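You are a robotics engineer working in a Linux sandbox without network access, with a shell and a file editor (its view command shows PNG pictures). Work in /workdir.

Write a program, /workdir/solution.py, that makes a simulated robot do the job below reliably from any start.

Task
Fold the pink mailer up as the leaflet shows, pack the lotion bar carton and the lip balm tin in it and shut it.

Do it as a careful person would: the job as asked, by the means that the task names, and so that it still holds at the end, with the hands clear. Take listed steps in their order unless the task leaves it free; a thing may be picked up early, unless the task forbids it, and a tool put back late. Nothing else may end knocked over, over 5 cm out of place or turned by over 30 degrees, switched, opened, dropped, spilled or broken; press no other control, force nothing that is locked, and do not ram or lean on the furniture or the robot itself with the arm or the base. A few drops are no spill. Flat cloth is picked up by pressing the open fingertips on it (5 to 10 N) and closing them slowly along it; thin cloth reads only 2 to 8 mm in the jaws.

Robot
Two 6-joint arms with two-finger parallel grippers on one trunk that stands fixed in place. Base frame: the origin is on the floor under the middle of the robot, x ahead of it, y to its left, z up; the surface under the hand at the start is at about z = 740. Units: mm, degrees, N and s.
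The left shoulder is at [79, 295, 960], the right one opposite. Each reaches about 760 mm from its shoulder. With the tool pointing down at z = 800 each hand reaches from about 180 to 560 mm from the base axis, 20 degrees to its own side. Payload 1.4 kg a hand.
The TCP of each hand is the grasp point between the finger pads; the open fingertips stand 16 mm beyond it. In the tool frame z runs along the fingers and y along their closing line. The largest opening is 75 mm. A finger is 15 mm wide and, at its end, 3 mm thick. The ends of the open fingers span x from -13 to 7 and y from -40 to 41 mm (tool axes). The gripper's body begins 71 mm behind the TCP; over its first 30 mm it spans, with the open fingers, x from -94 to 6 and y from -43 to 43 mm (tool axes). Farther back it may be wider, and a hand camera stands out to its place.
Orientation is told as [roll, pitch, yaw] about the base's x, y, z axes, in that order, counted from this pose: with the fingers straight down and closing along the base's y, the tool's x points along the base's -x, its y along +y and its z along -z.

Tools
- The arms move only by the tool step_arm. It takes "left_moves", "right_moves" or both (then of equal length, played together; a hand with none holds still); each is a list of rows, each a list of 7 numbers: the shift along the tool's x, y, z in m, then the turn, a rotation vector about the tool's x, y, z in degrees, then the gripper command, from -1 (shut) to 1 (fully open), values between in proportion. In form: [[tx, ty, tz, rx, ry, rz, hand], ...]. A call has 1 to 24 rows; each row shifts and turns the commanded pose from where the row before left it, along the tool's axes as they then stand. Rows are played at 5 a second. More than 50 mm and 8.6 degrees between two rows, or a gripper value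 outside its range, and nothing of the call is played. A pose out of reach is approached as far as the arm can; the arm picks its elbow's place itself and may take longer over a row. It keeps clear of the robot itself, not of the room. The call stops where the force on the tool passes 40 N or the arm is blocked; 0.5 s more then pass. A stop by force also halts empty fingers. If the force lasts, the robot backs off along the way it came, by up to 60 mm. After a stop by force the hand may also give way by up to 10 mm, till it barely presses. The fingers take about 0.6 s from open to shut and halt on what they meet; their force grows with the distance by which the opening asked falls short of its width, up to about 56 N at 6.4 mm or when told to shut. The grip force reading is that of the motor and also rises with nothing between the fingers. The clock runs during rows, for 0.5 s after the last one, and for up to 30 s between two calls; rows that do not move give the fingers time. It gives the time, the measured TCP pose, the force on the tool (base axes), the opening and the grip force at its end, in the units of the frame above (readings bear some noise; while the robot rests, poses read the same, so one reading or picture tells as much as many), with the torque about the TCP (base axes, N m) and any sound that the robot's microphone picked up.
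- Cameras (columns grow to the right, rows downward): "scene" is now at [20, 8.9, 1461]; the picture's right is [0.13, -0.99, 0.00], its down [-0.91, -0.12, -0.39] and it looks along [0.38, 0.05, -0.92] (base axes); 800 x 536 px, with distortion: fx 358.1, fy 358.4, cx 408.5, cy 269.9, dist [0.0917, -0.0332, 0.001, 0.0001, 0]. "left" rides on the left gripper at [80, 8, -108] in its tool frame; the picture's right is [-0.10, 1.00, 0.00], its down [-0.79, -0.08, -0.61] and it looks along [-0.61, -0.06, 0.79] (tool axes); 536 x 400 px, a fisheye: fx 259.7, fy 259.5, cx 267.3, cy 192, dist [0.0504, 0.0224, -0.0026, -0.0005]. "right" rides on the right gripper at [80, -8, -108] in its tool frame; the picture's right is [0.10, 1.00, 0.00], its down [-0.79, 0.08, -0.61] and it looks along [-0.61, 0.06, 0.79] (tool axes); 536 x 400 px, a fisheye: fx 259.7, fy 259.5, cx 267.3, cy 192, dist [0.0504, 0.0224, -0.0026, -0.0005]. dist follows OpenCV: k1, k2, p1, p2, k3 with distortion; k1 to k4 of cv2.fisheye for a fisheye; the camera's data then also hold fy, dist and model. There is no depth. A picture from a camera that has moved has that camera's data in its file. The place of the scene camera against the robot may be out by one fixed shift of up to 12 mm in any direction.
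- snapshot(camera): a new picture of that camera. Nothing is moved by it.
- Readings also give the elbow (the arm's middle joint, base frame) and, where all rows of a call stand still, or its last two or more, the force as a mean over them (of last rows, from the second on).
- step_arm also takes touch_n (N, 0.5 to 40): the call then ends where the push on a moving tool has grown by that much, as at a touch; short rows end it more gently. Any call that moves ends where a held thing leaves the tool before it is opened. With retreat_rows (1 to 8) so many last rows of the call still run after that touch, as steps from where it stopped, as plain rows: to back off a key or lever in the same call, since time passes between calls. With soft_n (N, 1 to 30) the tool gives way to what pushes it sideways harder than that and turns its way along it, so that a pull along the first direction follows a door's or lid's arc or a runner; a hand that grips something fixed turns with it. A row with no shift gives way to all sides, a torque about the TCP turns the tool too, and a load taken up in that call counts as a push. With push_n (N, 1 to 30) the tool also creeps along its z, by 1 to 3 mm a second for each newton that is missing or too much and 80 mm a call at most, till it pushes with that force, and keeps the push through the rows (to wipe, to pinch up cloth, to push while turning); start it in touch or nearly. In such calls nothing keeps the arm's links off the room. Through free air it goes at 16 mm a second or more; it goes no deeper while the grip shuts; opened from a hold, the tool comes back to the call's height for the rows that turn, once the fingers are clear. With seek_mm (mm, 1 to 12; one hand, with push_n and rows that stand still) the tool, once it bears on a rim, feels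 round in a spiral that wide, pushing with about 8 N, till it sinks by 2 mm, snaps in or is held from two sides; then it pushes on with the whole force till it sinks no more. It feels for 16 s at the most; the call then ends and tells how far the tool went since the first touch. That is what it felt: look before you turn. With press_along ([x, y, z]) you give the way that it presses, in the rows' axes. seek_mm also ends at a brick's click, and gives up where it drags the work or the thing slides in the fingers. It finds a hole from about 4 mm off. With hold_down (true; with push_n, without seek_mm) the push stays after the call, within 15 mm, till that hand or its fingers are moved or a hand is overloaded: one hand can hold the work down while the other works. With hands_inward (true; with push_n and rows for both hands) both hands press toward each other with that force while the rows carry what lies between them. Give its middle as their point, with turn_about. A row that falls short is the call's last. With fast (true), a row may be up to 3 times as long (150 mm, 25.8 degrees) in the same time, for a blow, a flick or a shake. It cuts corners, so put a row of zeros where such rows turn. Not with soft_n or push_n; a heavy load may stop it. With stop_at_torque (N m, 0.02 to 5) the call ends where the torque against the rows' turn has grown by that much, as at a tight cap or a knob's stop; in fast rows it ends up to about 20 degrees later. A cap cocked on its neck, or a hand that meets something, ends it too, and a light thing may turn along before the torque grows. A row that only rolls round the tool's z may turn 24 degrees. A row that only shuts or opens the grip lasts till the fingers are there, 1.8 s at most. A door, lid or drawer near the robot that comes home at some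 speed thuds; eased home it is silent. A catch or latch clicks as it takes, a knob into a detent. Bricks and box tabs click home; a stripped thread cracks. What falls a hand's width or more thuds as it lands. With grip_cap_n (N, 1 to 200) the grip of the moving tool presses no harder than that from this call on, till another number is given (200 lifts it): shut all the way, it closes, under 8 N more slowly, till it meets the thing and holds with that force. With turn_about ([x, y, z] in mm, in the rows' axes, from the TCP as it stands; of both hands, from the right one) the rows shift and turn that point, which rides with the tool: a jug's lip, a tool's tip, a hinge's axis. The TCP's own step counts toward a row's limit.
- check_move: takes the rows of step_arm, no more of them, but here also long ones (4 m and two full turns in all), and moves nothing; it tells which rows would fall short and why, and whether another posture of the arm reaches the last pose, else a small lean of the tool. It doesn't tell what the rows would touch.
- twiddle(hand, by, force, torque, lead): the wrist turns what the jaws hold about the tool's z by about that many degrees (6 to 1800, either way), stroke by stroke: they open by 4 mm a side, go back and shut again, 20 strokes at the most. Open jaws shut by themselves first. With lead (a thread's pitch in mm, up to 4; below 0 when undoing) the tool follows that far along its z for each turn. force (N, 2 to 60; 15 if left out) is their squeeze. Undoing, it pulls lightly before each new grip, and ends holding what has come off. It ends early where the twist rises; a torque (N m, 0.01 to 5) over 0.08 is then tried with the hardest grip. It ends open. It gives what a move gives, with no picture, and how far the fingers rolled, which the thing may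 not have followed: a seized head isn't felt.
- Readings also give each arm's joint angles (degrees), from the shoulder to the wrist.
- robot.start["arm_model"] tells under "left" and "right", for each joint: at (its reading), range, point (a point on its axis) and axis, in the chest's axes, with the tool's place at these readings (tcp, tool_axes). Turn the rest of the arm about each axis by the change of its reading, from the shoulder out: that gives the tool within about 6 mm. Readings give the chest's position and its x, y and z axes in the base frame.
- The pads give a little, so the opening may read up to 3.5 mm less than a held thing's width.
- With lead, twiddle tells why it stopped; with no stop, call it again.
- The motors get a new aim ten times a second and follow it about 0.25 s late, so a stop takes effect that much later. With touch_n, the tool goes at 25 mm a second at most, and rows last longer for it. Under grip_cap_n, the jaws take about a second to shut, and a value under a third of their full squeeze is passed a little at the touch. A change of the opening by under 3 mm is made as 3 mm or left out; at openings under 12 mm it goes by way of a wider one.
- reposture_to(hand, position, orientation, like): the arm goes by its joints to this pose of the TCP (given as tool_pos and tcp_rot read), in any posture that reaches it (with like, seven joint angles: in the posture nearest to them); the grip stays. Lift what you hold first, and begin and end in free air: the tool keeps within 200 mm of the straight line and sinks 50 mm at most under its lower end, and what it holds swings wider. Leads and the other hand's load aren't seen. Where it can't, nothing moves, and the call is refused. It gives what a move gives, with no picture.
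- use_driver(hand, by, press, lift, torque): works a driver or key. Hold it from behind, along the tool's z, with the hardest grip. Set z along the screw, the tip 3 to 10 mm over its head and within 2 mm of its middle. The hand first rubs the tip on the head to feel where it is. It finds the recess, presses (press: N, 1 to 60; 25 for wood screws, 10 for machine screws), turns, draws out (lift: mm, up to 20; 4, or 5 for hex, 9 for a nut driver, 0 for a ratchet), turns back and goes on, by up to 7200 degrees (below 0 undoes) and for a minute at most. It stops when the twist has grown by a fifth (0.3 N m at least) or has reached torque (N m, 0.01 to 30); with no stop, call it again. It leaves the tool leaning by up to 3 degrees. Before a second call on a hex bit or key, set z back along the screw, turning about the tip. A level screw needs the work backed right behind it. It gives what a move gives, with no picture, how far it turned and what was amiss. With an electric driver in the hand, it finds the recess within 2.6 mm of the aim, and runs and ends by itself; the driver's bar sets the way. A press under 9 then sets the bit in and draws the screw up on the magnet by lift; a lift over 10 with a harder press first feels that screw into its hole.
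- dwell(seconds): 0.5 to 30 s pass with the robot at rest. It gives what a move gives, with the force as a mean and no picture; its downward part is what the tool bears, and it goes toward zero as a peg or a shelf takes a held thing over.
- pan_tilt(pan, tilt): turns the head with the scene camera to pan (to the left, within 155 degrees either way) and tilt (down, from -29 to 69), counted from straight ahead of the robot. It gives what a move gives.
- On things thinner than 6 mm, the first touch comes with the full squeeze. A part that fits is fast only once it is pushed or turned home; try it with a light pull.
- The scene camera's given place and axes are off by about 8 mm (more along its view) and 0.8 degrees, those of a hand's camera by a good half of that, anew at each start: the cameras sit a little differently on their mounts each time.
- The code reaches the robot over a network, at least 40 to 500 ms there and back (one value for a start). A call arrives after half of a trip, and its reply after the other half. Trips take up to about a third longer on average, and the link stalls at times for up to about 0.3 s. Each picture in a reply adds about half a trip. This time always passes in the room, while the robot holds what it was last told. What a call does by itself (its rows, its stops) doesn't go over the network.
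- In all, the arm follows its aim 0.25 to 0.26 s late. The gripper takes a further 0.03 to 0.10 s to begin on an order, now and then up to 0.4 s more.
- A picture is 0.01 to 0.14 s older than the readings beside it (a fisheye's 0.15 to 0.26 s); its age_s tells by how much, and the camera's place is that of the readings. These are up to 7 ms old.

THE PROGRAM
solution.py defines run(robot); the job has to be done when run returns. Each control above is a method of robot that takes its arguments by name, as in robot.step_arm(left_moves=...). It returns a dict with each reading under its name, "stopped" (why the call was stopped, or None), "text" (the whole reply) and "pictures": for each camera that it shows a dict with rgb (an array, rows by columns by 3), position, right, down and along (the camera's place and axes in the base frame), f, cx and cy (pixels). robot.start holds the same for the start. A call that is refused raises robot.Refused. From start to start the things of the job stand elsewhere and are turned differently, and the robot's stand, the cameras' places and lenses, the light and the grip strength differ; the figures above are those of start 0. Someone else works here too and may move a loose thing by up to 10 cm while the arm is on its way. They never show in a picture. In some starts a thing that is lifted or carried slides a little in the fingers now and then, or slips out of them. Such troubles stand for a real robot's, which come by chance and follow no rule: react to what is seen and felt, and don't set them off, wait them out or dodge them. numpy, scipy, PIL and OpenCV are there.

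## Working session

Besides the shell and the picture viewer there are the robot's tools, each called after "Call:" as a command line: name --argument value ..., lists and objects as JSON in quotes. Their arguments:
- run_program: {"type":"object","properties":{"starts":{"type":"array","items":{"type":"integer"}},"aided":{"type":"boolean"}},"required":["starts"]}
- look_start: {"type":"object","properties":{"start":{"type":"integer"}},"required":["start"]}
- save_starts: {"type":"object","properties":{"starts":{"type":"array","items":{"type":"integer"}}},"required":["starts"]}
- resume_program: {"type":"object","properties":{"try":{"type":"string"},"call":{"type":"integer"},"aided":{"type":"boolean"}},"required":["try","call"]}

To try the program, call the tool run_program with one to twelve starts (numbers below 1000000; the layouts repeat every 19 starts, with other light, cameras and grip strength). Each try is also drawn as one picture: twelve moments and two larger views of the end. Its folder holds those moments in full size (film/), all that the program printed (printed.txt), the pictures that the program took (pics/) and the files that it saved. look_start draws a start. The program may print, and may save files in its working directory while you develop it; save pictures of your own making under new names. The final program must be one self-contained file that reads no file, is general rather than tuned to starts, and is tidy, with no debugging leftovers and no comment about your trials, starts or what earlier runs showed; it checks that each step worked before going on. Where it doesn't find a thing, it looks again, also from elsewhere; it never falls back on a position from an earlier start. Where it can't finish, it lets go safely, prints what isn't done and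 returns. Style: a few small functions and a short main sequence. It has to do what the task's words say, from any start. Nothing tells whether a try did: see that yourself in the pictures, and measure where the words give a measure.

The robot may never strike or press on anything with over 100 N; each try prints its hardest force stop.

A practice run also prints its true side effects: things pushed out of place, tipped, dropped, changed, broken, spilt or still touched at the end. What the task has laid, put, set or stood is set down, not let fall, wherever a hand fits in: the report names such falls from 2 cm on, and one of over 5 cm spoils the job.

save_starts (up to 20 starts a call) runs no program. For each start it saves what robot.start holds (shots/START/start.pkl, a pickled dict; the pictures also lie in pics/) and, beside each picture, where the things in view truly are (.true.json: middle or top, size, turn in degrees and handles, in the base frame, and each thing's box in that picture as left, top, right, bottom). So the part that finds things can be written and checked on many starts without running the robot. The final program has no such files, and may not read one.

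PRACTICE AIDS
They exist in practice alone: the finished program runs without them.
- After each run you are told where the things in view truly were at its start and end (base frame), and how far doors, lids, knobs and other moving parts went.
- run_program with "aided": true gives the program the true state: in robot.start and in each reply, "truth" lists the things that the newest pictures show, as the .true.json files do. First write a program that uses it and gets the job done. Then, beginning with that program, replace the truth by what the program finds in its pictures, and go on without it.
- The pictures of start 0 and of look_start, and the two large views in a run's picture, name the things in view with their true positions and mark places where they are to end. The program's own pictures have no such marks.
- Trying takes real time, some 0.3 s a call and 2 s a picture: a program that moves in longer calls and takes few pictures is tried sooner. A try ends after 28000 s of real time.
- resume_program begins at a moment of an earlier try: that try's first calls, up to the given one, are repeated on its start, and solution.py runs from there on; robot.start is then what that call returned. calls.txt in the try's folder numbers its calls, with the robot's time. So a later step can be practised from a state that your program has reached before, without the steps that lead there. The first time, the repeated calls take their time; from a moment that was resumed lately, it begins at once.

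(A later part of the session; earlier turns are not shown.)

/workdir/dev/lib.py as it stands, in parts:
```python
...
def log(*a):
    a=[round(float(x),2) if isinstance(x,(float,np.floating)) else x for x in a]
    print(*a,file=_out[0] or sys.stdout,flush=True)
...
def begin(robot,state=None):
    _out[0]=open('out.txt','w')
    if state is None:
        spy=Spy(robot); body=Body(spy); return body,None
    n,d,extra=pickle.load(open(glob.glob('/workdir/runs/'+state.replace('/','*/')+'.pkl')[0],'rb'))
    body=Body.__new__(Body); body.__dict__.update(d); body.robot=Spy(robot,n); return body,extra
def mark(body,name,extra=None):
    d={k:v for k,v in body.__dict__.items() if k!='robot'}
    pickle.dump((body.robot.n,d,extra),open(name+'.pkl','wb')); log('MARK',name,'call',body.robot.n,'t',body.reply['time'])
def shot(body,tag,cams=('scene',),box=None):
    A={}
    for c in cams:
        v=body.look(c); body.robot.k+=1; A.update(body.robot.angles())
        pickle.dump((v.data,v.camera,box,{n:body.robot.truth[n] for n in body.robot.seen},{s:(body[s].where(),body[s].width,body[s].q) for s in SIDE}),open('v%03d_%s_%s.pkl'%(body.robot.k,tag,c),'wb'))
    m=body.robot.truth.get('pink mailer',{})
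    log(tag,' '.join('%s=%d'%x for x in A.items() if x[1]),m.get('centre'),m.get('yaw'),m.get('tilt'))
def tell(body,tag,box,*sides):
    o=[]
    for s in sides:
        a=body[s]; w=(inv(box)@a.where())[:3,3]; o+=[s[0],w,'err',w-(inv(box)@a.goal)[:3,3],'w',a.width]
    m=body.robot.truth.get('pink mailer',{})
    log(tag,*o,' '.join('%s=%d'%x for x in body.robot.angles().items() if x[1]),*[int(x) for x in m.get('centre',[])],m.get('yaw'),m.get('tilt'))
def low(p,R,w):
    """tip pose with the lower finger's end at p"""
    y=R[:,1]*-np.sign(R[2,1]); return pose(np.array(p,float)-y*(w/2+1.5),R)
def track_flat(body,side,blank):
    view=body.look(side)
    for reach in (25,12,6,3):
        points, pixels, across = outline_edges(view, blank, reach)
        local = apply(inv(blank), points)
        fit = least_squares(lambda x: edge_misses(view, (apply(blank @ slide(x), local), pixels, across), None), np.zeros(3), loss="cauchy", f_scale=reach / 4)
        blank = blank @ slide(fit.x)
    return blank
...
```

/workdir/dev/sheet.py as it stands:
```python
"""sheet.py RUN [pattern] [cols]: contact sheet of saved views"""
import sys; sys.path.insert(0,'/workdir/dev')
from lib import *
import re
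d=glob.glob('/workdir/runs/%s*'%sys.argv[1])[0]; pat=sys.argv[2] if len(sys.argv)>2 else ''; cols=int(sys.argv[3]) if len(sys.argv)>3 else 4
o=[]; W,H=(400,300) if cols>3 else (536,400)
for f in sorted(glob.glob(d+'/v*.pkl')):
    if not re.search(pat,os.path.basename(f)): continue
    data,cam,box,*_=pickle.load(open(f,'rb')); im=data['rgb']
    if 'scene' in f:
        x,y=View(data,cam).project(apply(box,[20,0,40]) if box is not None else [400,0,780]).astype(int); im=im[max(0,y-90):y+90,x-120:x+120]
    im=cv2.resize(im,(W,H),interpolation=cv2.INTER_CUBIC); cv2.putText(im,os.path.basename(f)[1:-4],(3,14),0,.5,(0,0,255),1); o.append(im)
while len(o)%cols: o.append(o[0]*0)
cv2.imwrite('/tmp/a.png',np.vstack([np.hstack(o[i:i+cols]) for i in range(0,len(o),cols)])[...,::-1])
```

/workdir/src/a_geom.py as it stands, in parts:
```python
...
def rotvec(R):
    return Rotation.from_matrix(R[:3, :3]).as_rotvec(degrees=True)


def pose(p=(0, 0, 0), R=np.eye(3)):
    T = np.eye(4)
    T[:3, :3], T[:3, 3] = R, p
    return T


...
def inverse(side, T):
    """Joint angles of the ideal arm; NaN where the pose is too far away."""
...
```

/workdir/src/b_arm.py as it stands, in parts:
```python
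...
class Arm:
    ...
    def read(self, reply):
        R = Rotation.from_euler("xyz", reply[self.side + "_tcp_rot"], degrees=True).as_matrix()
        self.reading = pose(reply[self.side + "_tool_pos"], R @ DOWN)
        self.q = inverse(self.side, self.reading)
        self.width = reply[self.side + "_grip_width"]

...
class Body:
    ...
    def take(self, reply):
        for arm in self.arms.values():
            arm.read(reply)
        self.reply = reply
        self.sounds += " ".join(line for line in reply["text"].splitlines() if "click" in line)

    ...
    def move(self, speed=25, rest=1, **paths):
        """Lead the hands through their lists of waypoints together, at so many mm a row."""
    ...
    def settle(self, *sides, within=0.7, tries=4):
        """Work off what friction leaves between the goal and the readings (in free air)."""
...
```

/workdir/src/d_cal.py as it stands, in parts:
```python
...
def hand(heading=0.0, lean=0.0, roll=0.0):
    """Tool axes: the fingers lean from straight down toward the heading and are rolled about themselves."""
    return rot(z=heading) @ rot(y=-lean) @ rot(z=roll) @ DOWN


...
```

Call:
resume_program --try "006_start3" --call 49 --aided true

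```text
start 3: the program ran to its end; ended at 157 s after 55 calls; force stops 0; side effects: mailer is still touched; picture: runs/008_start3/film.png
truly, at the start (base frame, mm): pink mailer middle [383.0, 40.0, 741.0], turned -87.0 degrees; lotion bar carton middle [511.0, 355.0, 749.0], turned -98.0 degrees; pink mailer inside top [387.0, 40.0, 743.0], turned -87.0 degrees; lip balm tin middle [510.0, -287.0, 748.0], turned -111.0 degrees; pink mailer right inner wall middle [392.0, -146.0, 741.0], turned to -0.0 degrees (shut 90.0, open 0.0); pink mailer left inner wall middle [375.0, 225.0, 741.0], turned to -0.0 degrees (shut 90.0, open 0.0); pink mailer right wall top middle [390.0, -113.0, 741.0], turned to -0.0 degrees (shut 90.0, open 0.0); pink mailer left wall top middle [376.0, 192.0, 741.0], turned to -0.0 degrees (shut 90.0, open 0.0); pink mailer right front ear middle [308.0, -72.0, 741.0], turned to -0.0 degrees (shut 90.0, open 0.0); pink mailer right outer wall middle [389.0, -79.0, 741.0], turned to -0.0 degrees (shut 90.0, open 0.0)
truly, at the end (base frame, mm): pink mailer middle [383.0, 40.0, 741.0], turned -87.0 degrees; lotion bar carton middle [511.0, 355.0, 749.0], turned -98.0 degrees; pink mailer inside top [387.0, 40.0, 743.0], turned -87.0 degrees; pink mailer left inner wall middle [374.0, 225.0, 742.0], turned to 0.0 degrees (shut 90.0, open 0.0); pink mailer right outer wall middle [389.0, -79.0, 741.0], turned to 0.0 degrees (shut 90.0, open 0.0); pink mailer left wall top middle [376.0, 192.0, 742.0], turned to -0.0 degrees (shut 90.0, open 0.0); pink mailer front wall middle [302.0, 36.0, 741.0], turned to 0.0 degrees (shut 90.0, open 0.0); pink mailer back wall middle [465.0, 43.0, 741.0], turned to 0.0 degrees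 (shut 90.0, open 0.0); pink mailer right front ear middle [308.0, -72.0, 741.0], turned to 0.0 degrees (shut 90.0, open 0.0); pink mailer right back ear middle [469.0, -64.0, 741.0], turned to 0.0 degrees (shut 90.0, open 0.0); pink mailer right wall top middle [390.0, -113.0, 741.0], turned to -0.0 degrees (shut 90.0, open 0.0); pink mailer left outer wall middle [378.0, 158.0, 742.0], turned to 0.0 degrees (shut 90.0, open 0.0); pink mailer left front ear middle [298.0, 143.0, 742.0], turned to -0.0 degrees (shut 90.0, open 0.0); pink mailer right inner wall middle [392.0, -146.0, 741.0], turned to -0.0 degrees (shut 90.0, open 0.0); pink mailer left back ear middle [459.0, 151.0, 742.0], turned to -0.0 degrees (shut 90.0, open 0.0); pink mailer lid middle [545.0, 47.0, 741.0], turned to -0.0 degrees (shut 90.0, open 0.0)
truly, parts that move: pink mailer right inner wall turns from 90 (shut) to 0 (open) degrees: -0 at the start, -0 to -0 on the way, -0 at the end; pink mailer left inner wall turns from 90 (shut) to 0 (open) degrees: -0 at the start, -0 to -0 on the way, 0 at the end; pink mailer right wall top turns from 90 (shut) to 0 (open) degrees: -0 at the start, -0 to -0 on the way, -0 at the end; pink mailer left wall top turns from 90 (shut) to 0 (open) degrees: -0 at the start, -0 to -0 on the way, -0 at the end; pink mailer right front ear turns from 90 (shut) to 0 (open) degrees: -0 at the start, -0 to -0 on the way, 0 at the end; pink mailer right outer wall turns from 90 (shut) to 0 (open) degrees: -0 at the start, -0 to -0 on the way, 0 at the end; pink mailer left outer wall turns from 90 (shut) to 0 (open) degrees: -0 at the start, -0 to -0 on the way, 0 at the end; pink mailer left front ear turns from 90 (shut) to 0 (open) degrees: -0 at the start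, -0 to -0 on the way, -0 at the end
```

```bash
cd /workdir; cat runs/008*/out.txt; python3 dev/sheet.py 008
```

```text
lean 30 30
down l [-28.5 208.5  10.5] err [-0.5 -0.2  0.8] w 29.9  383 40 741 -87.0 0
in l [-28.1 198.7  11.4] err [-0.1 -3.   0.7] w 30.1  383 40 741 -87.0 0
z8 l [-34.  194.4  16.7] err [-6.  -6.9  0.5] w 29.9  383 40 741 -87.0 0
z16 l [-30.  193.   26.5] err [-2.  -7.5  2.3] w 29.9  383 40 741 -87.0 0
z30 l [-30.7 189.4  40.1] err [-2.7 -7.9  1.8] w 29.9  383 40 741 -87.0 0
up  [383.0, 40.0, 741.0] -87.0 0
out l [-27.5 220.6  38.5] err [ 0.5 -0.1  0.3] w 29.9  383 40 741 -87.0 0
flat l [-25.9 186.3  57.6] err [ 2.1  0.6 -0.7] w 29.9  383 40 741 -87.0 0
lean 15 30
down l [-25.7 205.8   7.2] err [ 2.3 -1.2  1.5] w 29.9  383 40 741 -87.0 0
in l [-26.3 196.6   8.5] err [ 1.7 -3.4  1.7] w 30.2  383 40 741 -87.0 0
z8 l [-30.  188.2  13.6] err [ -2.  -11.5   1.3] w 29.9  383 40 741 -87.0 0
z16 l [-28.2 187.5  22.2] err [ -0.2 -11.3   2. ] w 29.9  383 40 741 -87.0 0
z30 l [-27.7 183.9  36.2] err [  0.3 -11.7   2. ] w 29.9  383 40 741 -87.0 0
up  [383.0, 40.0, 741.0] -87.0 0
out l [-26.4 215.8  35.1] err [ 1.6 -3.3  0.9] w 29.9  383 40 741 -87.0 0
flat l [-27.7 180.9  55.2] err [ 0.3 -3.2  1. ] w 29.9  383 40 741 -87.0 0
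lean 0 30
down l [-25.9 206.1   4.1] err [ 2.1 -0.4  2.6] w 29.9  383 40 741 -87.0 0
in l [-26.6 195.7   4.4] err [ 1.4 -3.8  1.9] w 30.1  383 40 741 -87.0 0
z8 l [-25.3 190.2   8.1] err [ 2.7 -9.   0. ] w 29.9  383 40 741 -87.0 0
z16 l [-24.4 189.4  16.1] err [ 3.6 -8.8  0.1] w 29.9  383 40 741 -87.0 0
z30 l [-24.4 186.3  30.3] err [ 3.6 -8.7  0.3] w 29.9  383 40 741 -87.0 0
up  [383.0, 40.0, 741.0] -87.0 0
out l [-24.9 218.5  30.1] err [3.1 0.  0.1] w 29.9  383 40 741 -87.0 0
flat l [-26.8 184.7  50.9] err [1.2 1.2 0.9] w 29.9  383 40 741 -87.0 0
lean 25 0
down l [-29.5 221.9   2.9] err [-1.5  0.2  0.8] w 0.0  383 40 741 -87.0 0
in l [-28.1 213.5   4. ] err [-0.1 -1.1  0.9] w 0.0  383 40 741 -87.0 0
z8 l [-31.6 206.5  10.1] err [-3.6 -7.8  1.5] w 0.0  383 40 741 -87.0 0
z16 l [-28.7 205.2  19.3] err [-0.7 -8.1  2.6] w 0.0  383 40 741 -87.0 0
z30 l [-29.3 201.5  33.5] err [-1.3 -8.6  2.8] w 0.0  383 40 741 -87.0 0
up  [383.0, 40.0, 741.0] -87.0 0
out l [-26.8 234.9  32.2] err [1.2 1.3 1.6] w 0.0  383 40 741 -87.0 0
flat l [-26.6 197.8  52. ] err [ 1.4 -0.8  1.4] w 0.0  383 40 741 -87.0 0
MARK a call 104 t 157.3
```

View /tmp/a.png

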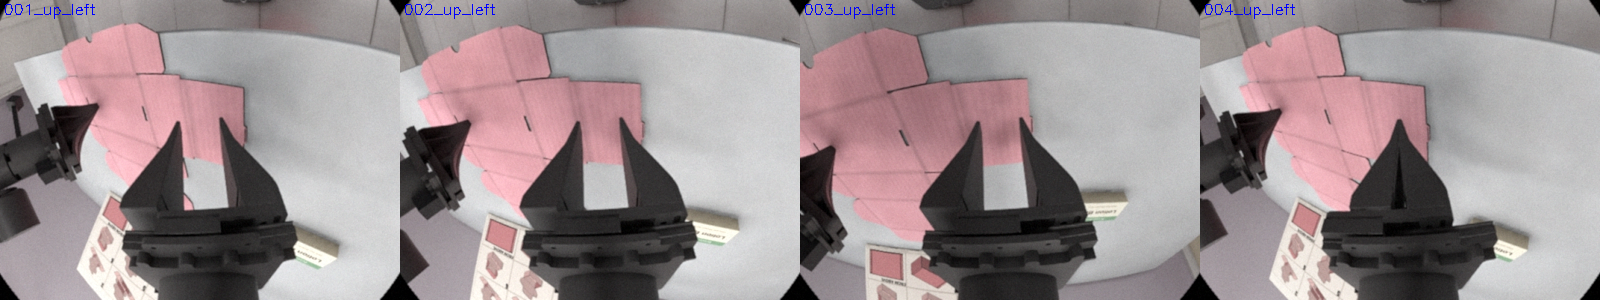

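```bash
cd /workdir; cat > solution.py <<'E'
import sys; sys.path.insert(0,'/workdir/dev')
from lib import *
def run(robot):
    body,M=begin(robot,'006/cal')
    R=hand(60,15,0)
    body.move(right=[Way(M@pose([0,-40,50],R),0),Way(M@pose([0,-40,10],R),0)])
    body.move(right=[Way(M@pose([0,-40,2],R),0),Way(M@pose([0,-40,2],R),0,(0,0,-16))],speed=4)
    for lean,w in ((40,30),(25,30),(10,30),(30,0)):
        M=track_flat(body,'right',M); log('lean',lean,w)
        R=hand(-90,lean+.01,90)
        W=lambda y,z,f=0,g=0:Way(M@low([-28,y,z],R,w),w,M[:3,:3]@(0,-g,-f))
        body.move(left=[W(223,50),W(223,8)]); body.settle('left')
        body.move(left=[W(223,0)],speed=3)
        body.move(left=[W(216,0,.5),W(216,0,.5,3.5)],speed=3); tell(body,'in',M,'left')
        for z in (4,8,16,30):
            body.move(left=[W(216-z*z/200,z,0,3)],speed=3); tell(body,'z%d'%z,M,'left')
        shot(body,'up',('left',),M)
        body.move(left=[W(235,30)],speed=8); tell(body,'out',M,'left')
        body.move(left=[W(235,50),W(200,50),W(200,5),W(200,50)],speed=12); tell(body,'flat',M,'left')
    mark(body,'a',M)
E
```

```text
(no output)
```

Call:
resume_program --try "006_start3" --call 49 --aided true

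```text
start 3: the program ran to its end; ended at 162 s after 59 calls; force stops 0; side effects: mailer is still touched; picture: runs/009_start3/film.png
truly, at the start (base frame, mm): pink mailer middle [383.0, 40.0, 741.0], turned -87.0 degrees; lotion bar carton middle [511.0, 355.0, 749.0], turned -98.0 degrees; pink mailer inside top [387.0, 40.0, 743.0], turned -87.0 degrees; lip balm tin middle [510.0, -287.0, 748.0], turned -111.0 degrees; pink mailer right inner wall middle [392.0, -146.0, 741.0], turned to -0.0 degrees (shut 90.0, open 0.0); pink mailer left inner wall middle [375.0, 225.0, 741.0], turned to -0.0 degrees (shut 90.0, open 0.0); pink mailer right wall top middle [390.0, -113.0, 741.0], turned to -0.0 degrees (shut 90.0, open 0.0); pink mailer left wall top middle [376.0, 192.0, 741.0], turned to -0.0 degrees (shut 90.0, open 0.0); pink mailer right front ear middle [308.0, -72.0, 741.0], turned to -0.0 degrees (shut 90.0, open 0.0); pink mailer right outer wall middle [389.0, -79.0, 741.0], turned to -0.0 degrees (shut 90.0, open 0.0)
truly, at the end (base frame, mm): pink mailer middle [383.0, 39.0, 741.0], turned -87.0 degrees; lotion bar carton middle [511.0, 355.0, 749.0], turned -98.0 degrees; pink mailer inside top [387.0, 40.0, 743.0], turned -87.0 degrees; pink mailer left inner wall middle [374.0, 225.0, 742.0], turned to 0.4 degrees (shut 90.0, open 0.0); pink mailer right outer wall middle [389.0, -79.0, 742.0], turned to 0.0 degrees (shut 90.0, open 0.0); pink mailer left wall top middle [376.0, 192.0, 742.0], turned to 0.2 degrees (shut 90.0, open 0.0); pink mailer front wall middle [302.0, 36.0, 742.0], turned to 0.0 degrees (shut 90.0, open 0.0); pink mailer back wall middle [465.0, 43.0, 741.0], turned to 0.0 degrees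 (shut 90.0, open 0.0); pink mailer right front ear middle [308.0, -72.0, 742.0], turned to 0.0 degrees (shut 90.0, open 0.0); pink mailer right back ear middle [469.0, -64.0, 741.0], turned to 0.0 degrees (shut 90.0, open 0.0); pink mailer right wall top middle [390.0, -113.0, 742.0], turned to -0.0 degrees (shut 90.0, open 0.0); pink mailer left outer wall middle [378.0, 158.0, 741.0], turned to -0.0 degrees (shut 90.0, open 0.0); pink mailer left front ear middle [298.0, 143.0, 742.0], turned to 0.0 degrees (shut 90.0, open 0.0); pink mailer right inner wall middle [392.0, -146.0, 742.0], turned to -0.0 degrees (shut 90.0, open 0.0); pink mailer left back ear middle [459.0, 151.0, 742.0], turned to 0.0 degrees (shut 90.0, open 0.0); pink mailer lid middle [545.0, 47.0, 741.0], turned to -0.0 degrees (shut 90.0, open 0.0)
truly, parts that move: pink mailer right inner wall turns from 90 (shut) to 0 (open) degrees: -0 at the start, -0 to -0 on the way, -0 at the end; pink mailer left inner wall turns from 90 (shut) to 0 (open) degrees: -0 at the start, -0 to 4.3 on the way, 0.4 at the end; pink mailer right wall top turns from 90 (shut) to 0 (open) degrees: -0 at the start, -0 to -0 on the way, -0 at the end; pink mailer left wall top turns from 90 (shut) to 0 (open) degrees: -0 at the start, -0 to 4.9 on the way, 0.2 at the end; pink mailer right front ear turns from 90 (shut) to 0 (open) degrees: -0 at the start, -0 to -0 on the way, 0 at the end; pink mailer right outer wall turns from 90 (shut) to 0 (open) degrees: -0 at the start, -0 to -0 on the way, 0 at the end; pink mailer left outer wall turns from 90 (shut) to 0 (open) degrees: -0 at the start, -0 to 8.3 on the way, -0 at the end; pink mailer left front ear turns from 90 (shut) to 0 (open) degrees: -0 at the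 start, -0 to -0 on the way, 0 at the end
```

```bash
cd /workdir; cat runs/009*/out.txt; python3 dev/sheet.py 009
```

```text
lean 40 30
in l [-25.9 200.6  13.9] err [ 2.1 -2.8  3.3] w 30.1  383 40 741 -87.0 0
z4 l [-27.4 200.4  14.4] err [ 0.6 -2.8 -0.2] w 30.2  383 40 741 -87.0 0
z8 l [-30.  195.3  21.5] err [-2.  -7.7  2.9] w 29.9  383 40 741 -87.0 0
z16 l [-30.2 194.2  30. ] err [-2.2 -7.9  3.4] w 29.9  383 40 741 -87.0 0
z30 l [-29.3 190.6  43.9] err [-1.3 -8.3  3.3] w 29.9  383 40 741 -87.0 0
up  [383.0, 40.0, 741.0] -87.0 0
out l [-27.2 221.6  40.6] err [ 0.8 -0.7  0. ] w 29.9  383 40 741 -87.0 0
flat l [-26.7 188.2  59.4] err [ 1.3  0.8 -1.2] w 29.9  383 40 741 -87.0 0
lean 25 30
in l [-26.4 198.    9.7] err [ 1.6 -3.1  2.7] w 30.1  383 40 741 -87.0 0
z4 l [-27.2 198.1  10.2] err [ 0.8 -2.9 -0.8] w 30.2  383 40 741 -87.0 0
z8 l [-27.2 198.3  13.9] err [ 0.8 -2.4 -1.1] w 30.1 Lo=1 383 40 741 -87.0 0
z16 l [-30.6 192.1  23.6] err [-2.6 -7.7  0.7] w 29.9 Lo=1 383 40 741 -87.0 0
z30 l [-30.9 189.6  38.4] err [-2.9 -7.   1.4] w 29.9 Lo=1 383 40 741 -87.0 0
up Lo=1 [383.0, 40.0, 741.0] -87.0 0
out l [-28.9 220.1  37. ] err [-0.9  0.   0. ] w 29.9 Lo=1 383 40 741 -87.0 0
flat l [-28.4 184.9  56.6] err [-0.4 -0.2 -0.4] w 29.9 Lo=1 383 40 741 -87.0 0
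lean 10 30
in l [-26.3 205.4   4.2] err [1.7 5.6 1.3] w 30.2 Lo=1 383 40 741 -87.0 0
z4 l [-27.3 196.5   5.7] err [ 0.7 -3.2 -1.2] w 30.1 Lo=1 383 40 741 -87.0 0
z8 l [-27.4 196.2   9.1] err [ 0.6 -3.2 -1.8] w 30.1 Lo=2 Lt=1 383 40 741 -87.0 0
z16 l [-27.3 195.6  17.5] err [ 0.7 -2.8 -1.4] w 30.1 Lo=4 Lt=2 Li=2 383 40 741 -87.0 0
z30 l [-27.3 192.9  31.7] err [ 0.7 -2.3 -1.1] w 30.1 Lo=8 Lt=5 Li=4 383 40 741 -87.0 0
up Lo=8 Lt=5 Li=4 [383.0, 40.0, 741.0] -87.0 0
out l [-27.5 218.5  33.5] err [ 0.5 -0.3  0.7] w 29.9  383 40 741 -87.0 0
flat l [-28.  184.7  51.9] err [ 0.   0.9 -0.9] w 29.9  383 40 741 -87.0 0
lean 30 0
in l [-25.4 213.5   3.2] err [ 2.6 -1.2  2.5] w 0.0  383 39 741 -87.0 0
z4 l [-28.5 213.2   4.2] err [-0.5 -1.4 -0.5] w 0.0  383 39 741 -87.0 0
z8 l [-31.2 206.8  10.3] err [-3.2 -7.6  1.5] w 0.0  383 39 741 -87.0 0
z16 l [-30.8 205.1  19.8] err [-2.8 -8.3  3.1] w 0.0  383 39 741 -87.0 0
z30 l [-30.6 201.7  32.5] err [-2.6 -8.5  1.8] w 0.0  383 39 741 -87.0 0
up  [383.0, 39.0, 741.0] -87.0 0
out l [-26.3 234.7  31.4] err [1.7 1.  0.6] w 0.0  383 39 741 -87.0 0
flat l [-26.6 198.4  50.3] err [ 1.4 -0.3 -0.5] w 0.0  383 39 741 -87.0 0
MARK a call 108 t 161.6
```

View /tmp/a.png

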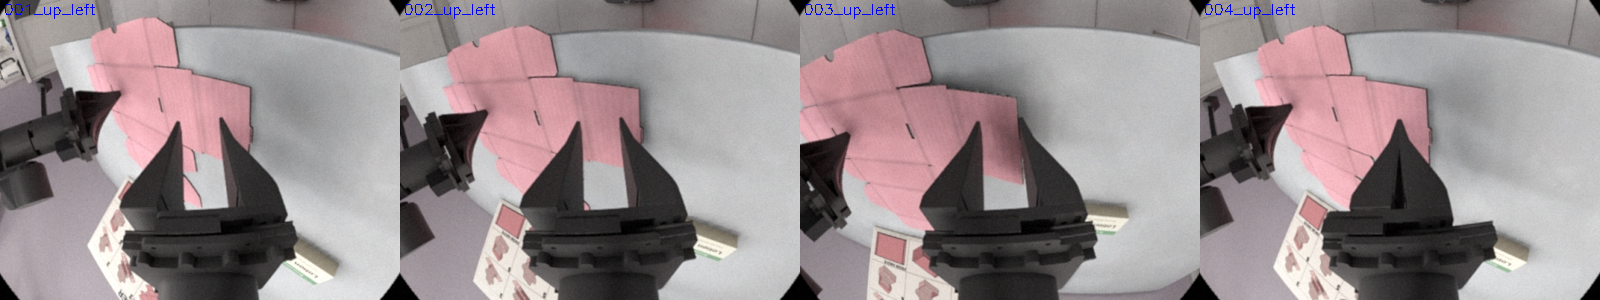

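```bash
cd /workdir; cat > solution.py <<'E'
import sys; sys.path.insert(0,'/workdir/dev')
from lib import *
def run(robot):
    body,M=begin(robot,'006/cal')
    R=hand(90,35,0)
    body.move(right=[Way(M@pose([35,-60,50],R),0),Way(M@pose([35,-60,12],R),0)])
    body.move(right=[Way(M@pose([35,-60,4],R),0),Way(M@pose([35,-60,4],R),0,(0,0,-16))],speed=4)
    M=track_flat(body,'right',M)
    R=rot(y=-6)@hand(-90,12,0); w=70
    W=lambda x,z,g=0:Way(M@low([x-1.5,45,z],R,w),w,M[:3,:3]@(g,0,0))
    A=lambda a,r,dz=0,g=0:W(-51.6-r*cos(a)-1.5*sin(a),1.5+r*sin(a)-1.5*cos(a)+dz,g)
    body.move(left=[W(-120,50),W(-120,8)]); body.settle('left')
    body.move(left=[W(-120,-3),A(0,60.4,-3),A(0,60.4,-3,2)],speed=3); tell(body,'in',M,'left')
    for a in (10,20,35,55):
        body.move(left=A(a,60.4,-4,2*cos(a)),speed=3); tell(body,'a%d'%a,M,'left')
    body.move(left=A(80,45),speed=4)
    for a in (90,90,110,130,150,170):
        body.move(left=[A(x,45) for x in range(90,a+1,10)],speed=5,rest=3); tell(body,'fold%d'%a,M,'left'); log('   dq',inverse('left',body['left'].sent)-body['left'].q)
        body.move(left=[A(x,45) for x in range(a,89,-10)]+[W(-125,46)],speed=8); tell(body,'  free',M)
        body.take(body.robot.dwell(seconds=5)); tell(body,'  5 s',M)
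    body.take(body.robot.dwell(seconds=25)); tell(body,'  30 s',M)
    shot(body,'end',('left','right','scene'),M)
    mark(body,'a',M)
E
```

```text
(no output)
```

Call:
resume_program --try "006_start3" --call 49 --aided true

```text
start 3: the program ran to its end; ended at 218 s after 39 calls; force stops 0; side effects: mailer is still touched; picture: runs/010_start3/film.png
truly, at the start (base frame, mm): pink mailer middle [383.0, 40.0, 741.0], turned -87.0 degrees; lotion bar carton middle [511.0, 355.0, 749.0], turned -98.0 degrees; pink mailer inside top [387.0, 40.0, 743.0], turned -87.0 degrees; lip balm tin middle [510.0, -287.0, 748.0], turned -111.0 degrees; pink mailer right inner wall middle [392.0, -146.0, 741.0], turned to -0.0 degrees (shut 90.0, open 0.0); pink mailer left inner wall middle [375.0, 225.0, 741.0], turned to -0.0 degrees (shut 90.0, open 0.0); pink mailer right wall top middle [390.0, -113.0, 741.0], turned to -0.0 degrees (shut 90.0, open 0.0); pink mailer left wall top middle [376.0, 192.0, 741.0], turned to -0.0 degrees (shut 90.0, open 0.0); pink mailer right front ear middle [308.0, -72.0, 741.0], turned to -0.0 degrees (shut 90.0, open 0.0); pink mailer right outer wall middle [389.0, -79.0, 741.0], turned to -0.0 degrees (shut 90.0, open 0.0)
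truly, at the end (base frame, mm): pink mailer middle [383.0, 40.0, 741.0], turned -87.0 degrees; lotion bar carton middle [511.0, 355.0, 749.0], turned -98.0 degrees; pink mailer inside top [387.0, 40.0, 743.0], turned -87.0 degrees; lip balm tin middle [510.0, -287.0, 748.0], turned -111.0 degrees; pink mailer right back ear middle [469.0, -64.0, 741.0], turned to 0.0 degrees (shut 90.0, open 0.0); pink mailer right outer wall middle [389.0, -79.0, 741.0], turned to 0.0 degrees (shut 90.0, open 0.0); pink mailer left front ear middle [298.0, 143.0, 742.0], turned to 0.0 degrees (shut 90.0, open 0.0); pink mailer back wall middle [465.0, 44.0, 741.0], turned to 0.0 degrees (shut 90.0, open 0.0); pink mailer front wall middle [302.0, 36.0, 742.0], turned to -0.0 degrees (shut 90.0, open 0.0); pink mailer right wall top middle [390.0, -113.0, 742.0], turned to -0.0 degrees (shut 90.0, open 0.0); pink mailer left outer wall middle [378.0, 159.0, 742.0], turned to -0.0 degrees (shut 90.0, open 0.0); pink mailer right front ear middle [308.0, -71.0, 742.0], turned to 0.0 degrees (shut 90.0, open 0.0); pink mailer right inner wall middle [392.0, -146.0, 742.0], turned to -0.0 degrees (shut 90.0, open 0.0); pink mailer right lid wing middle [550.0, -52.0, 741.0], turned to 0.0 degrees (shut 90.0, open 0.0); pink mailer left wall top middle [376.0, 193.0, 742.0], turned to -0.0 degrees (shut 90.0, open 0.0); pink mailer lid middle [545.0, 47.0, 742.0], turned to -0.0 degrees (shut 90.0, open 0.0)
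truly, parts that move: pink mailer right inner wall turns from 90 (shut) to 0 (open) degrees: -0 at the start, -0 to -0 on the way, -0 at the end; pink mailer left inner wall turns from 90 (shut) to 0 (open) degrees: -0 at the start, -0 to -0 on the way, -0 at the end; pink mailer right wall top turns from 90 (shut) to 0 (open) degrees: -0 at the start, -0 to -0 on the way, -0 at the end; pink mailer left wall top turns from 90 (shut) to 0 (open) degrees: -0 at the start, -0 to -0 on the way, -0 at the end; pink mailer right front ear turns from 90 (shut) to 0 (open) degrees: -0 at the start, -0 to -0 on the way, 0 at the end; pink mailer right outer wall turns from 90 (shut) to 0 (open) degrees: -0 at the start, -0 to -0 on the way, 0 at the end; pink mailer left outer wall turns from 90 (shut) to 0 (open) degrees: -0 at the start, -0 to -0 on the way, -0 at the end; pink mailer left front ear turns from 90 (shut) to 0 (open) degrees: -0 at the start, -0 to -0 on the way, 0 at the end
```

```bash
cd /workdir; cat runs/010*/out.txt; python3 dev/sheet.py 010
```

```text
in l [-82.   44.7   7.2] err [-4.8 -0.3  6.4] w 72.3  383 40 741 -87.0 0
a10 l [-68.4  40.4  12. ] err [ 8.1 -4.6  1.7] w 72.0  383 40 741 -87.0 0
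a20 l [-63.   37.4  23.3] err [11.1 -7.6  2.7] w 72.0  383 40 741 -87.0 0
a35 l [-55.3  41.4  36.4] err [11.8 -3.6  1.6] w 72.0  383 40 741 -87.0 0
a55 l [-44.3  40.8  51. ] err [ 8.3 -4.2  1.1] w 72.0  383 40 741 -87.0 0
fold90 l [-18.4  44.   50.1] err [-0.1 -1.  -0.2] w 72.0  383 40 741 -87.0 0
   dq [-0.3  0.9 -1.   0.8 -0.7 -0.7]
  free  383 40 741 -87.0 0
  5 s  383 40 741 -87.0 0
fold90 l [-18.3  44.3  50.7] err [ 0.  -0.7  0.4] w 72.0  383 40 741 -87.0 0
   dq [-0.3  1.  -1.1  0.8 -0.7 -0.7]
  free  383 40 741 -87.0 0
  5 s  383 40 741 -87.0 0
fold110 l [-4.2 45.2 49.2] err [-1.4  0.2  1.1] w 72.0  383 40 741 -87.0 0
   dq [-0.4  1.3 -1.3  0.6 -0.9 -0.5]
  free  383 40 741 -87.0 0
  5 s  383 40 741 -87.0 0
fold130 l [ 9.1 44.9 43.7] err [-1.9 -0.1  2.9] w 71.8  383 40 741 -87.0 0
   dq [-0.4  1.6 -1.1 -0.  -0.7 -0.4]
  free  383 40 741 -87.0 0
  5 s  383 40 741 -87.0 0
fold150 l [19.4 43.7 41.5] err [-2.  -1.3 12.4] w 71.5  383 40 741 -87.0 0
   dq [-0.2  3.1 -1.1 -2.   0.2  0.4]
  free  383 40 741 -87.0 0
  5 s  383 40 741 -87.0 0
fold170 l [28.8 44.2 36.9] err [ 1.5 -0.8 22.3] w 71.5  383 40 741 -87.0 0
   dq [ 0.2  4.5 -1.  -2.7  1.   0.7]
  free  383 40 741 -87.0 0
  5 s  383 40 741 -87.0 0
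  30 s  383 40 741 -87.0 0
end  [383.0, 40.0, 741.0] -87.0 0
MARK a call 88 t 217.0
```

View /tmp/a.png

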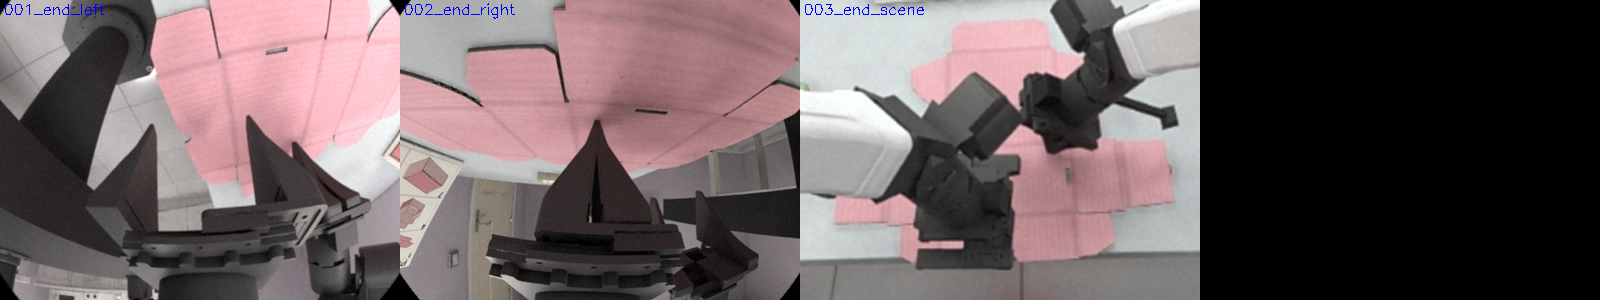

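```bash
cd /workdir; python3 - <<'E'
import re
s=open('solution.py').read()
s=s.replace("hand(90,35,0)","hand(90,42,0)").replace("[35,-60,","[30,-75,").replace("hand(-90,12,0)","hand(-90,20,0)").replace("x-1.5,45,z","x-2.5,68,z")
s=s.replace("""body.move(left=[W(-120,-3),A(0,60.4,-3),A(0,60.4,-3,2)],speed=3); tell(body,'in',M,'left')""",
"""body.move(left=[W(-118,0),A(0,60.4,0),A(0,60.4,0,3)],speed=3); tell(body,'in',M,'left')
    for z in (2,4,6): body.move(left=A(0,60.4,z,3),speed=.7); tell(body,'z%d'%z,M,'left')""")
s=s.replace("(10,20,35,55)","(12,20,35,55)").replace("2*cos(a)","2.5*cos(a)").replace("    body.move(left=A(80,45),speed=4)","    if body.robot.truth['F']['now']<30: return\n    body.move(left=A(80,45),speed=4)")
open('solution.py','w').write(s)
E
```

```text
(no output)
```

Call:
resume_program --try "006_start3" --call 49 --aided true

```text
start 3: the program ran to its end; ended at 103 s after 15 calls; force stops 0; side effects: mailer is still touched; picture: runs/011_start3/film.png
truly, at the start (base frame, mm): pink mailer middle [383.0, 40.0, 741.0], turned -87.0 degrees; lotion bar carton middle [511.0, 355.0, 749.0], turned -98.0 degrees; pink mailer inside top [387.0, 40.0, 743.0], turned -87.0 degrees; lip balm tin middle [510.0, -287.0, 748.0], turned -111.0 degrees; pink mailer right inner wall middle [392.0, -146.0, 741.0], turned to -0.0 degrees (shut 90.0, open 0.0); pink mailer left inner wall middle [375.0, 225.0, 741.0], turned to -0.0 degrees (shut 90.0, open 0.0); pink mailer right wall top middle [390.0, -113.0, 741.0], turned to -0.0 degrees (shut 90.0, open 0.0); pink mailer left wall top middle [376.0, 192.0, 741.0], turned to -0.0 degrees (shut 90.0, open 0.0); pink mailer right front ear middle [308.0, -72.0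, 741.0], turned to -0.0 degrees (shut 90.0, open 0.0); pink mailer right outer wall middle [389.0, -79.0, 741.0], turned to -0.0 degrees (shut 90.0, open 0.0)
truly, at the end (base frame, mm): pink mailer middle [383.0, 40.0, 741.0], turned -87.0 degrees; lotion bar carton middle [511.0, 355.0, 749.0], turned -98.0 degrees; pink mailer inside top [387.0, 40.0, 743.0], turned -87.0 degrees; lip balm tin middle [510.0, -287.0, 748.0], turned -111.0 degrees; pink mailer right outer wall middle [389.0, -79.0, 742.0], turned to 0.0 degrees (shut 90.0, open 0.0); pink mailer right back ear middle [469.0, -64.0, 742.0], turned to 0.0 degrees (shut 90.0, open 0.0); pink mailer right wall top middle [391.0, -113.0, 742.0], turned to -0.0 degrees (shut 90.0, open 0.0); pink mailer left outer wall middle [378.0, 159.0, 742.0], turned to -0.0 degrees (shut 90.0, open 0.0); pink mailer left front ear middle [298.0, 144.0, 742.0], turned to 0.0 degrees (shut 90.0, open 0.0); pink mailer back wall middle [465.0, 44.0, 741.0], turned to 0.0 degrees (shut 90.0, open 0.0); pink mailer front wall middle [302.0, 36.0, 742.0], turned to -0.0 degrees (shut 90.0, open 0.0); pink mailer right inner wall middle [392.0, -146.0, 742.0], turned to -0.0 degrees (shut 90.0, open 0.0); pink mailer right front ear middle [308.0, -71.0, 742.0], turned to 0.0 degrees (shut 90.0, open 0.0); pink mailer left wall top middle [376.0, 193.0, 742.0], turned to -0.0 degrees (shut 90.0, open 0.0); pink mailer left back ear middle [459.0, 151.0, 742.0], turned to 0.0 degrees (shut 90.0, open 0.0); pink mailer right lid wing middle [550.0, -52.0, 741.0], turned to 0.0 degrees (shut 90.0, open 0.0)
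truly, parts that move: pink mailer right inner wall turns from 90 (shut) to 0 (open) degrees: -0 at the start, -0 to -0 on the way, -0 at the end; pink mailer left inner wall turns from 90 (shut) to 0 (open) degrees: -0 at the start, -0 to -0 on the way, -0 at the end; pink mailer right wall top turns from 90 (shut) to 0 (open) degrees: -0 at the start, -0 to -0 on the way, -0 at the end; pink mailer left wall top turns from 90 (shut) to 0 (open) degrees: -0 at the start, -0 to -0 on the way, -0 at the end; pink mailer right front ear turns from 90 (shut) to 0 (open) degrees: -0 at the start, -0 to -0 on the way, 0 at the end; pink mailer right outer wall turns from 90 (shut) to 0 (open) degrees: -0 at the start, -0 to -0 on the way, 0 at the end; pink mailer left outer wall turns from 90 (shut) to 0 (open) degrees: -0 at the start, -0 to -0 on the way, -0 at the end; pink mailer left front ear turns from 90 (shut) to 0 (open) degrees: -0 at the start, -0 to -0 on the way, 0 at the end
```

```bash
cd /workdir; cat runs/011*/out.txt
```

```text
in l [-77.5  61.1   9.4] err [ 0.7 -6.9  5.6] w 72.2  383 40 741 -87.0 0
z2 l [-58.2  59.9  14.2] err [20.  -8.1  8.4] w 72.0  383 40 741 -87.0 0
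z4 l [-57.5  59.7  14.8] err [20.7 -8.3  7. ] w 72.0  383 40 741 -87.0 0
z6 l [-55.7  58.5  17.1] err [22.5 -9.5  7.2] w 72.0  383 40 741 -87.0 0
a12 l [-56.4  60.2  19.4] err [20.8 -7.8  7. ] w 72.0  383 40 741 -87.0 0
a20 l [-56.8  61.3  25.2] err [18.3 -6.7  4.6] w 72.0  383 40 741 -87.0 0
a35 l [-53.   62.7  38.9] err [15.2 -5.3  4.2] w 72.0  383 40 741 -87.0 0
a55 l [-41.3  64.8  53.3] err [12.4 -3.2  3.4] w 72.0  383 40 741 -87.0 0
```

```bash
cd /workdir; python3 - <<'E'
import re
s=open('solution.py').read()
s=s.replace("""body.move(left=[W(-118,0),A(0,60.4,0),A(0,60.4,0,3)],speed=3); tell(body,'in',M,'left')
    for z in (2,4,6): body.move(left=A(0,60.4,z,3),speed=.7); tell(body,'z%d'%z,M,'left')""",
"""body.move(left=[W(-118,1)],speed=3); tell(body,'dn',M,'left')
    body.move(left=[W(-103,1)],speed=2); tell(body,'in',M,'left')
    body.move(left=[W(-111,1,2.5)],speed=2); tell(body,'in',M,'left')
    for z in (4,8): body.move(left=A(0,60.4,z,2.5),speed=1.5); tell(body,'z%d'%z,M,'left')""")
open('solution.py','w').write(s)
E
```

```text
(no output)
```

Call:
resume_program --try "006_start3" --call 49 --aided true

```text
start 3: the program ran to its end; ended at 103 s after 14 calls; force stops 0; side effects: mailer is still touched; picture: runs/012_start3/film.png
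truly, at the start (base frame, mm): pink mailer middle [383.0, 40.0, 741.0], turned -87.0 degrees; lotion bar carton middle [511.0, 355.0, 749.0], turned -98.0 degrees; pink mailer inside top [387.0, 40.0, 743.0], turned -87.0 degrees; lip balm tin middle [510.0, -287.0, 748.0], turned -111.0 degrees; pink mailer right inner wall middle [392.0, -146.0, 741.0], turned to -0.0 degrees (shut 90.0, open 0.0); pink mailer left inner wall middle [375.0, 225.0, 741.0], turned to -0.0 degrees (shut 90.0, open 0.0); pink mailer right wall top middle [390.0, -113.0, 741.0], turned to -0.0 degrees (shut 90.0, open 0.0); pink mailer left wall top middle [376.0, 192.0, 741.0], turned to -0.0 degrees (shut 90.0, open 0.0); pink mailer right front ear middle [308.0, -72.0, 741.0], turned to -0.0 degrees (shut 90.0, open 0.0); pink mailer right outer wall middle [389.0, -79.0, 741.0], turned to -0.0 degrees (shut 90.0, open 0.0)
truly, at the end (base frame, mm): pink mailer middle [383.0, 40.0, 741.0], turned -87.0 degrees; lotion bar carton middle [511.0, 355.0, 749.0], turned -98.0 degrees; pink mailer inside top [387.0, 40.0, 743.0], turned -87.0 degrees; lip balm tin middle [510.0, -287.0, 748.0], turned -111.0 degrees; pink mailer right outer wall middle [389.0, -79.0, 741.0], turned to 0.0 degrees (shut 90.0, open 0.0); pink mailer right back ear middle [469.0, -64.0, 742.0], turned to 0.0 degrees (shut 90.0, open 0.0); pink mailer right wall top middle [391.0, -113.0, 742.0], turned to -0.0 degrees (shut 90.0, open 0.0); pink mailer left outer wall middle [378.0, 159.0, 742.0], turned to -0.0 degrees (shut 90.0, open 0.0); pink mailer left front ear middle [298.0, 144.0, 742.0], turned to 0.0 degrees (shut 90.0, open 0.0); pink mailer back wall middle [465.0, 44.0, 741.0], turned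 to 0.0 degrees (shut 90.0, open 0.0); pink mailer front wall middle [302.0, 36.0, 742.0], turned to -0.0 degrees (shut 90.0, open 0.0); pink mailer right inner wall middle [392.0, -146.0, 742.0], turned to -0.0 degrees (shut 90.0, open 0.0); pink mailer right front ear middle [308.0, -71.0, 742.0], turned to 0.0 degrees (shut 90.0, open 0.0); pink mailer left wall top middle [376.0, 193.0, 742.0], turned to -0.0 degrees (shut 90.0, open 0.0); pink mailer left back ear middle [459.0, 151.0, 742.0], turned to 0.0 degrees (shut 90.0, open 0.0); pink mailer right lid wing middle [550.0, -51.0, 741.0], turned to 0.0 degrees (shut 90.0, open 0.0)
truly, parts that move: pink mailer right inner wall turns from 90 (shut) to 0 (open) degrees: -0 at the start, -0 to -0 on the way, -0 at the end; pink mailer left inner wall turns from 90 (shut) to 0 (open) degrees: -0 at the start, -0 to -0 on the way, -0 at the end; pink mailer right wall top turns from 90 (shut) to 0 (open) degrees: -0 at the start, -0 to -0 on the way, -0 at the end; pink mailer left wall top turns from 90 (shut) to 0 (open) degrees: -0 at the start, -0 to -0 on the way, -0 at the end; pink mailer right front ear turns from 90 (shut) to 0 (open) degrees: -0 at the start, -0 to -0 on the way, 0 at the end; pink mailer right outer wall turns from 90 (shut) to 0 (open) degrees: -0 at the start, -0 to -0 on the way, 0 at the end; pink mailer left outer wall turns from 90 (shut) to 0 (open) degrees: -0 at the start, -0 to -0 on the way, -0 at the end; pink mailer left front ear turns from 90 (shut) to 0 (open) degrees: -0 at the start, -0 to -0 on the way, 0 at the end
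```

```bash
cd /workdir; cat runs/012*/out.txt
```

```text
dn l [-85.7  66.6   9.2] err [-1.5 -1.4  4.4] w 72.0  383 40 741 -87.0 0
in l [-84.   67.5   6.8] err [-14.8  -0.5   2. ] w 72.2  383 40 741 -87.0 0
in l [-81.6  66.8   8.6] err [-4.4 -1.2  3.8] w 72.3  383 40 741 -87.0 0
z4 l [-66.2  65.   11.8] err [12. -3.  4.] w 72.0  383 40 741 -87.0 0
z8 l [-61.4  63.8  16.1] err [16.8 -4.2  4.3] w 72.0  383 40 741 -87.0 0
a12 l [-57.7  61.2  18.6] err [19.5 -6.8  6.2] w 72.0  383 40 741 -87.0 0
a20 l [-54.5  65.3  25.3] err [20.5 -2.7  4.7] w 72.0  383 40 741 -87.0 0
a35 l [-51.1  66.3  39.1] err [17.1 -1.7  4.3] w 72.0  383 40 741 -87.0 0
a55 l [-42.1  65.9  52.5] err [11.6 -2.1  2.6] w 72.0  383 40 741 -87.0 0
```

```bash
cd /workdir; python3 - <<'E'
import re
s=open('solution.py').read()
s=s.replace("    M=track_flat(body,'right',M)","""    body.move(right=[Way(M@pose([30,-75,4],R),0,(0,0,-2)),Way(M@pose([30,-75,30],R)),Way(M@pose([30,0,30],R)),Way(M@pose([30,0,4],R)),Way(M@pose([30,0,4],R),0,(0,0,-3)),Way(M@pose([0,0,4],R),0,(-1,0,-3)),Way(M@pose([0,0,4],R)),Way(M@pose([0,0,30],R))],speed=6)
    M=track_flat(body,'right',M@pose([-28,0,0])); tell(body,'drag',M); log(M[:3,3],rotvec(M))
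    body.move(right=[Way(M@pose([30,-75,30],R),0),Way(M@pose([30,-75,4],R),0),Way(M@pose([30,-75,4],R),0,(0,0,-16))],speed=6)
    mark(body,'held',M)""")
a=s.index("body.move(left=[W(-118,1)]"); b=s.index("    for a in (12")
s=s[:a]+"body.move(left=[W(-120,-6),W(-110,-6),A(0,60.4,-6,2)],speed=3); tell(body,'in',M,'left')\n"+s[b:]
open('solution.py','w').write(s)
E
```

```text
(no output)
```

Call:
resume_program --try "006_start3" --call 49 --aided true

```text
start 3: the program ran to its end; ended at 117 s after 17 calls; force stops 0; side effects: mailer is still touched; picture: runs/013_start3/film.png
truly, at the start (base frame, mm): pink mailer middle [383.0, 40.0, 741.0], turned -87.0 degrees; lotion bar carton middle [511.0, 355.0, 749.0], turned -98.0 degrees; pink mailer inside top [387.0, 40.0, 743.0], turned -87.0 degrees; lip balm tin middle [510.0, -287.0, 748.0], turned -111.0 degrees; pink mailer right inner wall middle [392.0, -146.0, 741.0], turned to -0.0 degrees (shut 90.0, open 0.0); pink mailer left inner wall middle [375.0, 225.0, 741.0], turned to -0.0 degrees (shut 90.0, open 0.0); pink mailer right wall top middle [390.0, -113.0, 741.0], turned to -0.0 degrees (shut 90.0, open 0.0); pink mailer left wall top middle [376.0, 192.0, 741.0], turned to -0.0 degrees (shut 90.0, open 0.0); pink mailer right front ear middle [308.0, -72.0, 741.0], turned to -0.0 degrees (shut 90.0, open 0.0); pink mailer right outer wall middle [389.0, -79.0, 741.0], turned to -0.0 degrees (shut 90.0, open 0.0)
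truly, at the end (base frame, mm): pink mailer middle [368.0, 41.0, 741.0], turned -88.0 degrees; lotion bar carton middle [511.0, 355.0, 749.0], turned -98.0 degrees; pink mailer inside top [372.0, 41.0, 743.0], turned -88.0 degrees; lip balm tin middle [510.0, -287.0, 748.0], turned -111.0 degrees; pink mailer right outer wall middle [372.0, -78.0, 742.0], turned to 0.0 degrees (shut 90.0, open 0.0); pink mailer right back ear middle [452.0, -64.0, 742.0], turned to 0.0 degrees (shut 90.0, open 0.0); pink mailer right wall top middle [373.0, -112.0, 742.0], turned to -0.0 degrees (shut 90.0, open 0.0); pink mailer left front ear middle [285.0, 146.0, 742.0], turned to 0.0 degrees (shut 90.0, open 0.0); pink mailer left outer wall middle [365.0, 160.0, 742.0], turned to -0.0 degrees (shut 90.0, open 0.0); pink mailer front wall middle [287.0, 39.0, 742.0], turned to 1.3 degrees (shut 90.0, open 0.0); pink mailer back wall middle [450.0, 44.0, 741.0], turned to 0.0 degrees (shut 90.0, open 0.0); pink mailer right inner wall middle [374.0, -145.0, 742.0], turned to -0.0 degrees (shut 90.0, open 0.0); pink mailer right front ear middle [291.0, -69.0, 742.0], turned to 0.0 degrees (shut 90.0, open 0.0); pink mailer left wall top middle [364.0, 194.0, 742.0], turned to -0.0 degrees (shut 90.0, open 0.0); pink mailer right lid wing middle [534.0, -53.0, 742.0], turned to 0.0 degrees (shut 90.0, open 0.0); pink mailer left inner wall middle [363.0, 227.0, 742.0], turned to -0.0 degrees (shut 90.0, open 0.0)
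truly, parts that move: pink mailer right inner wall turns from 90 (shut) to 0 (open) degrees: -0 at the start, -0 to -0 on the way, -0 at the end; pink mailer left inner wall turns from 90 (shut) to 0 (open) degrees: -0 at the start, -0 to -0 on the way, -0 at the end; pink mailer right wall top turns from 90 (shut) to 0 (open) degrees: -0 at the start, -0 to -0 on the way, -0 at the end; pink mailer left wall top turns from 90 (shut) to 0 (open) degrees: -0 at the start, -0 to -0 on the way, -0 at the end; pink mailer right front ear turns from 90 (shut) to 0 (open) degrees: -0 at the start, -0 to -0 on the way, 0 at the end; pink mailer right outer wall turns from 90 (shut) to 0 (open) degrees: -0 at the start, -0 to -0 on the way, 0 at the end; pink mailer left outer wall turns from 90 (shut) to 0 (open) degrees: -0 at the start, -0 to -0 on the way, -0 at the end; pink mailer left front ear turns from 90 (shut) to 0 (open) degrees: -0 at the start, -0 to -0 on the way, 0 at the end
```

```bash
cd /workdir; cat runs/013*/out.txt
```

```text
drag  367 40 742 -87.0 0
[373.5  63.8 740. ] [0.  0.  3.7]
MARK held call 56 t 98.3
in l [-75.6  60.6   4.5] err [ 2.6 -7.4  6.7] w 72.2  367 40 741 -87.0 0
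a12 l [-66.2  61.7  15.6] err [11.  -6.3  3.1] w 72.0 F=1 368 41 741 -88.0 0
a20 l [-60.7  60.4  24.5] err [14.3 -7.6  4. ] w 72.0 F=1 368 41 741 -88.0 0
a35 l [-54.7  64.   37.7] err [13.4 -4.   3. ] w 72.0 F=1 368 41 741 -88.0 0
a55 l [-44.5  65.6  51.5] err [ 9.2 -2.4  1.6] w 72.0 F=1 368 41 741 -88.0 0
```

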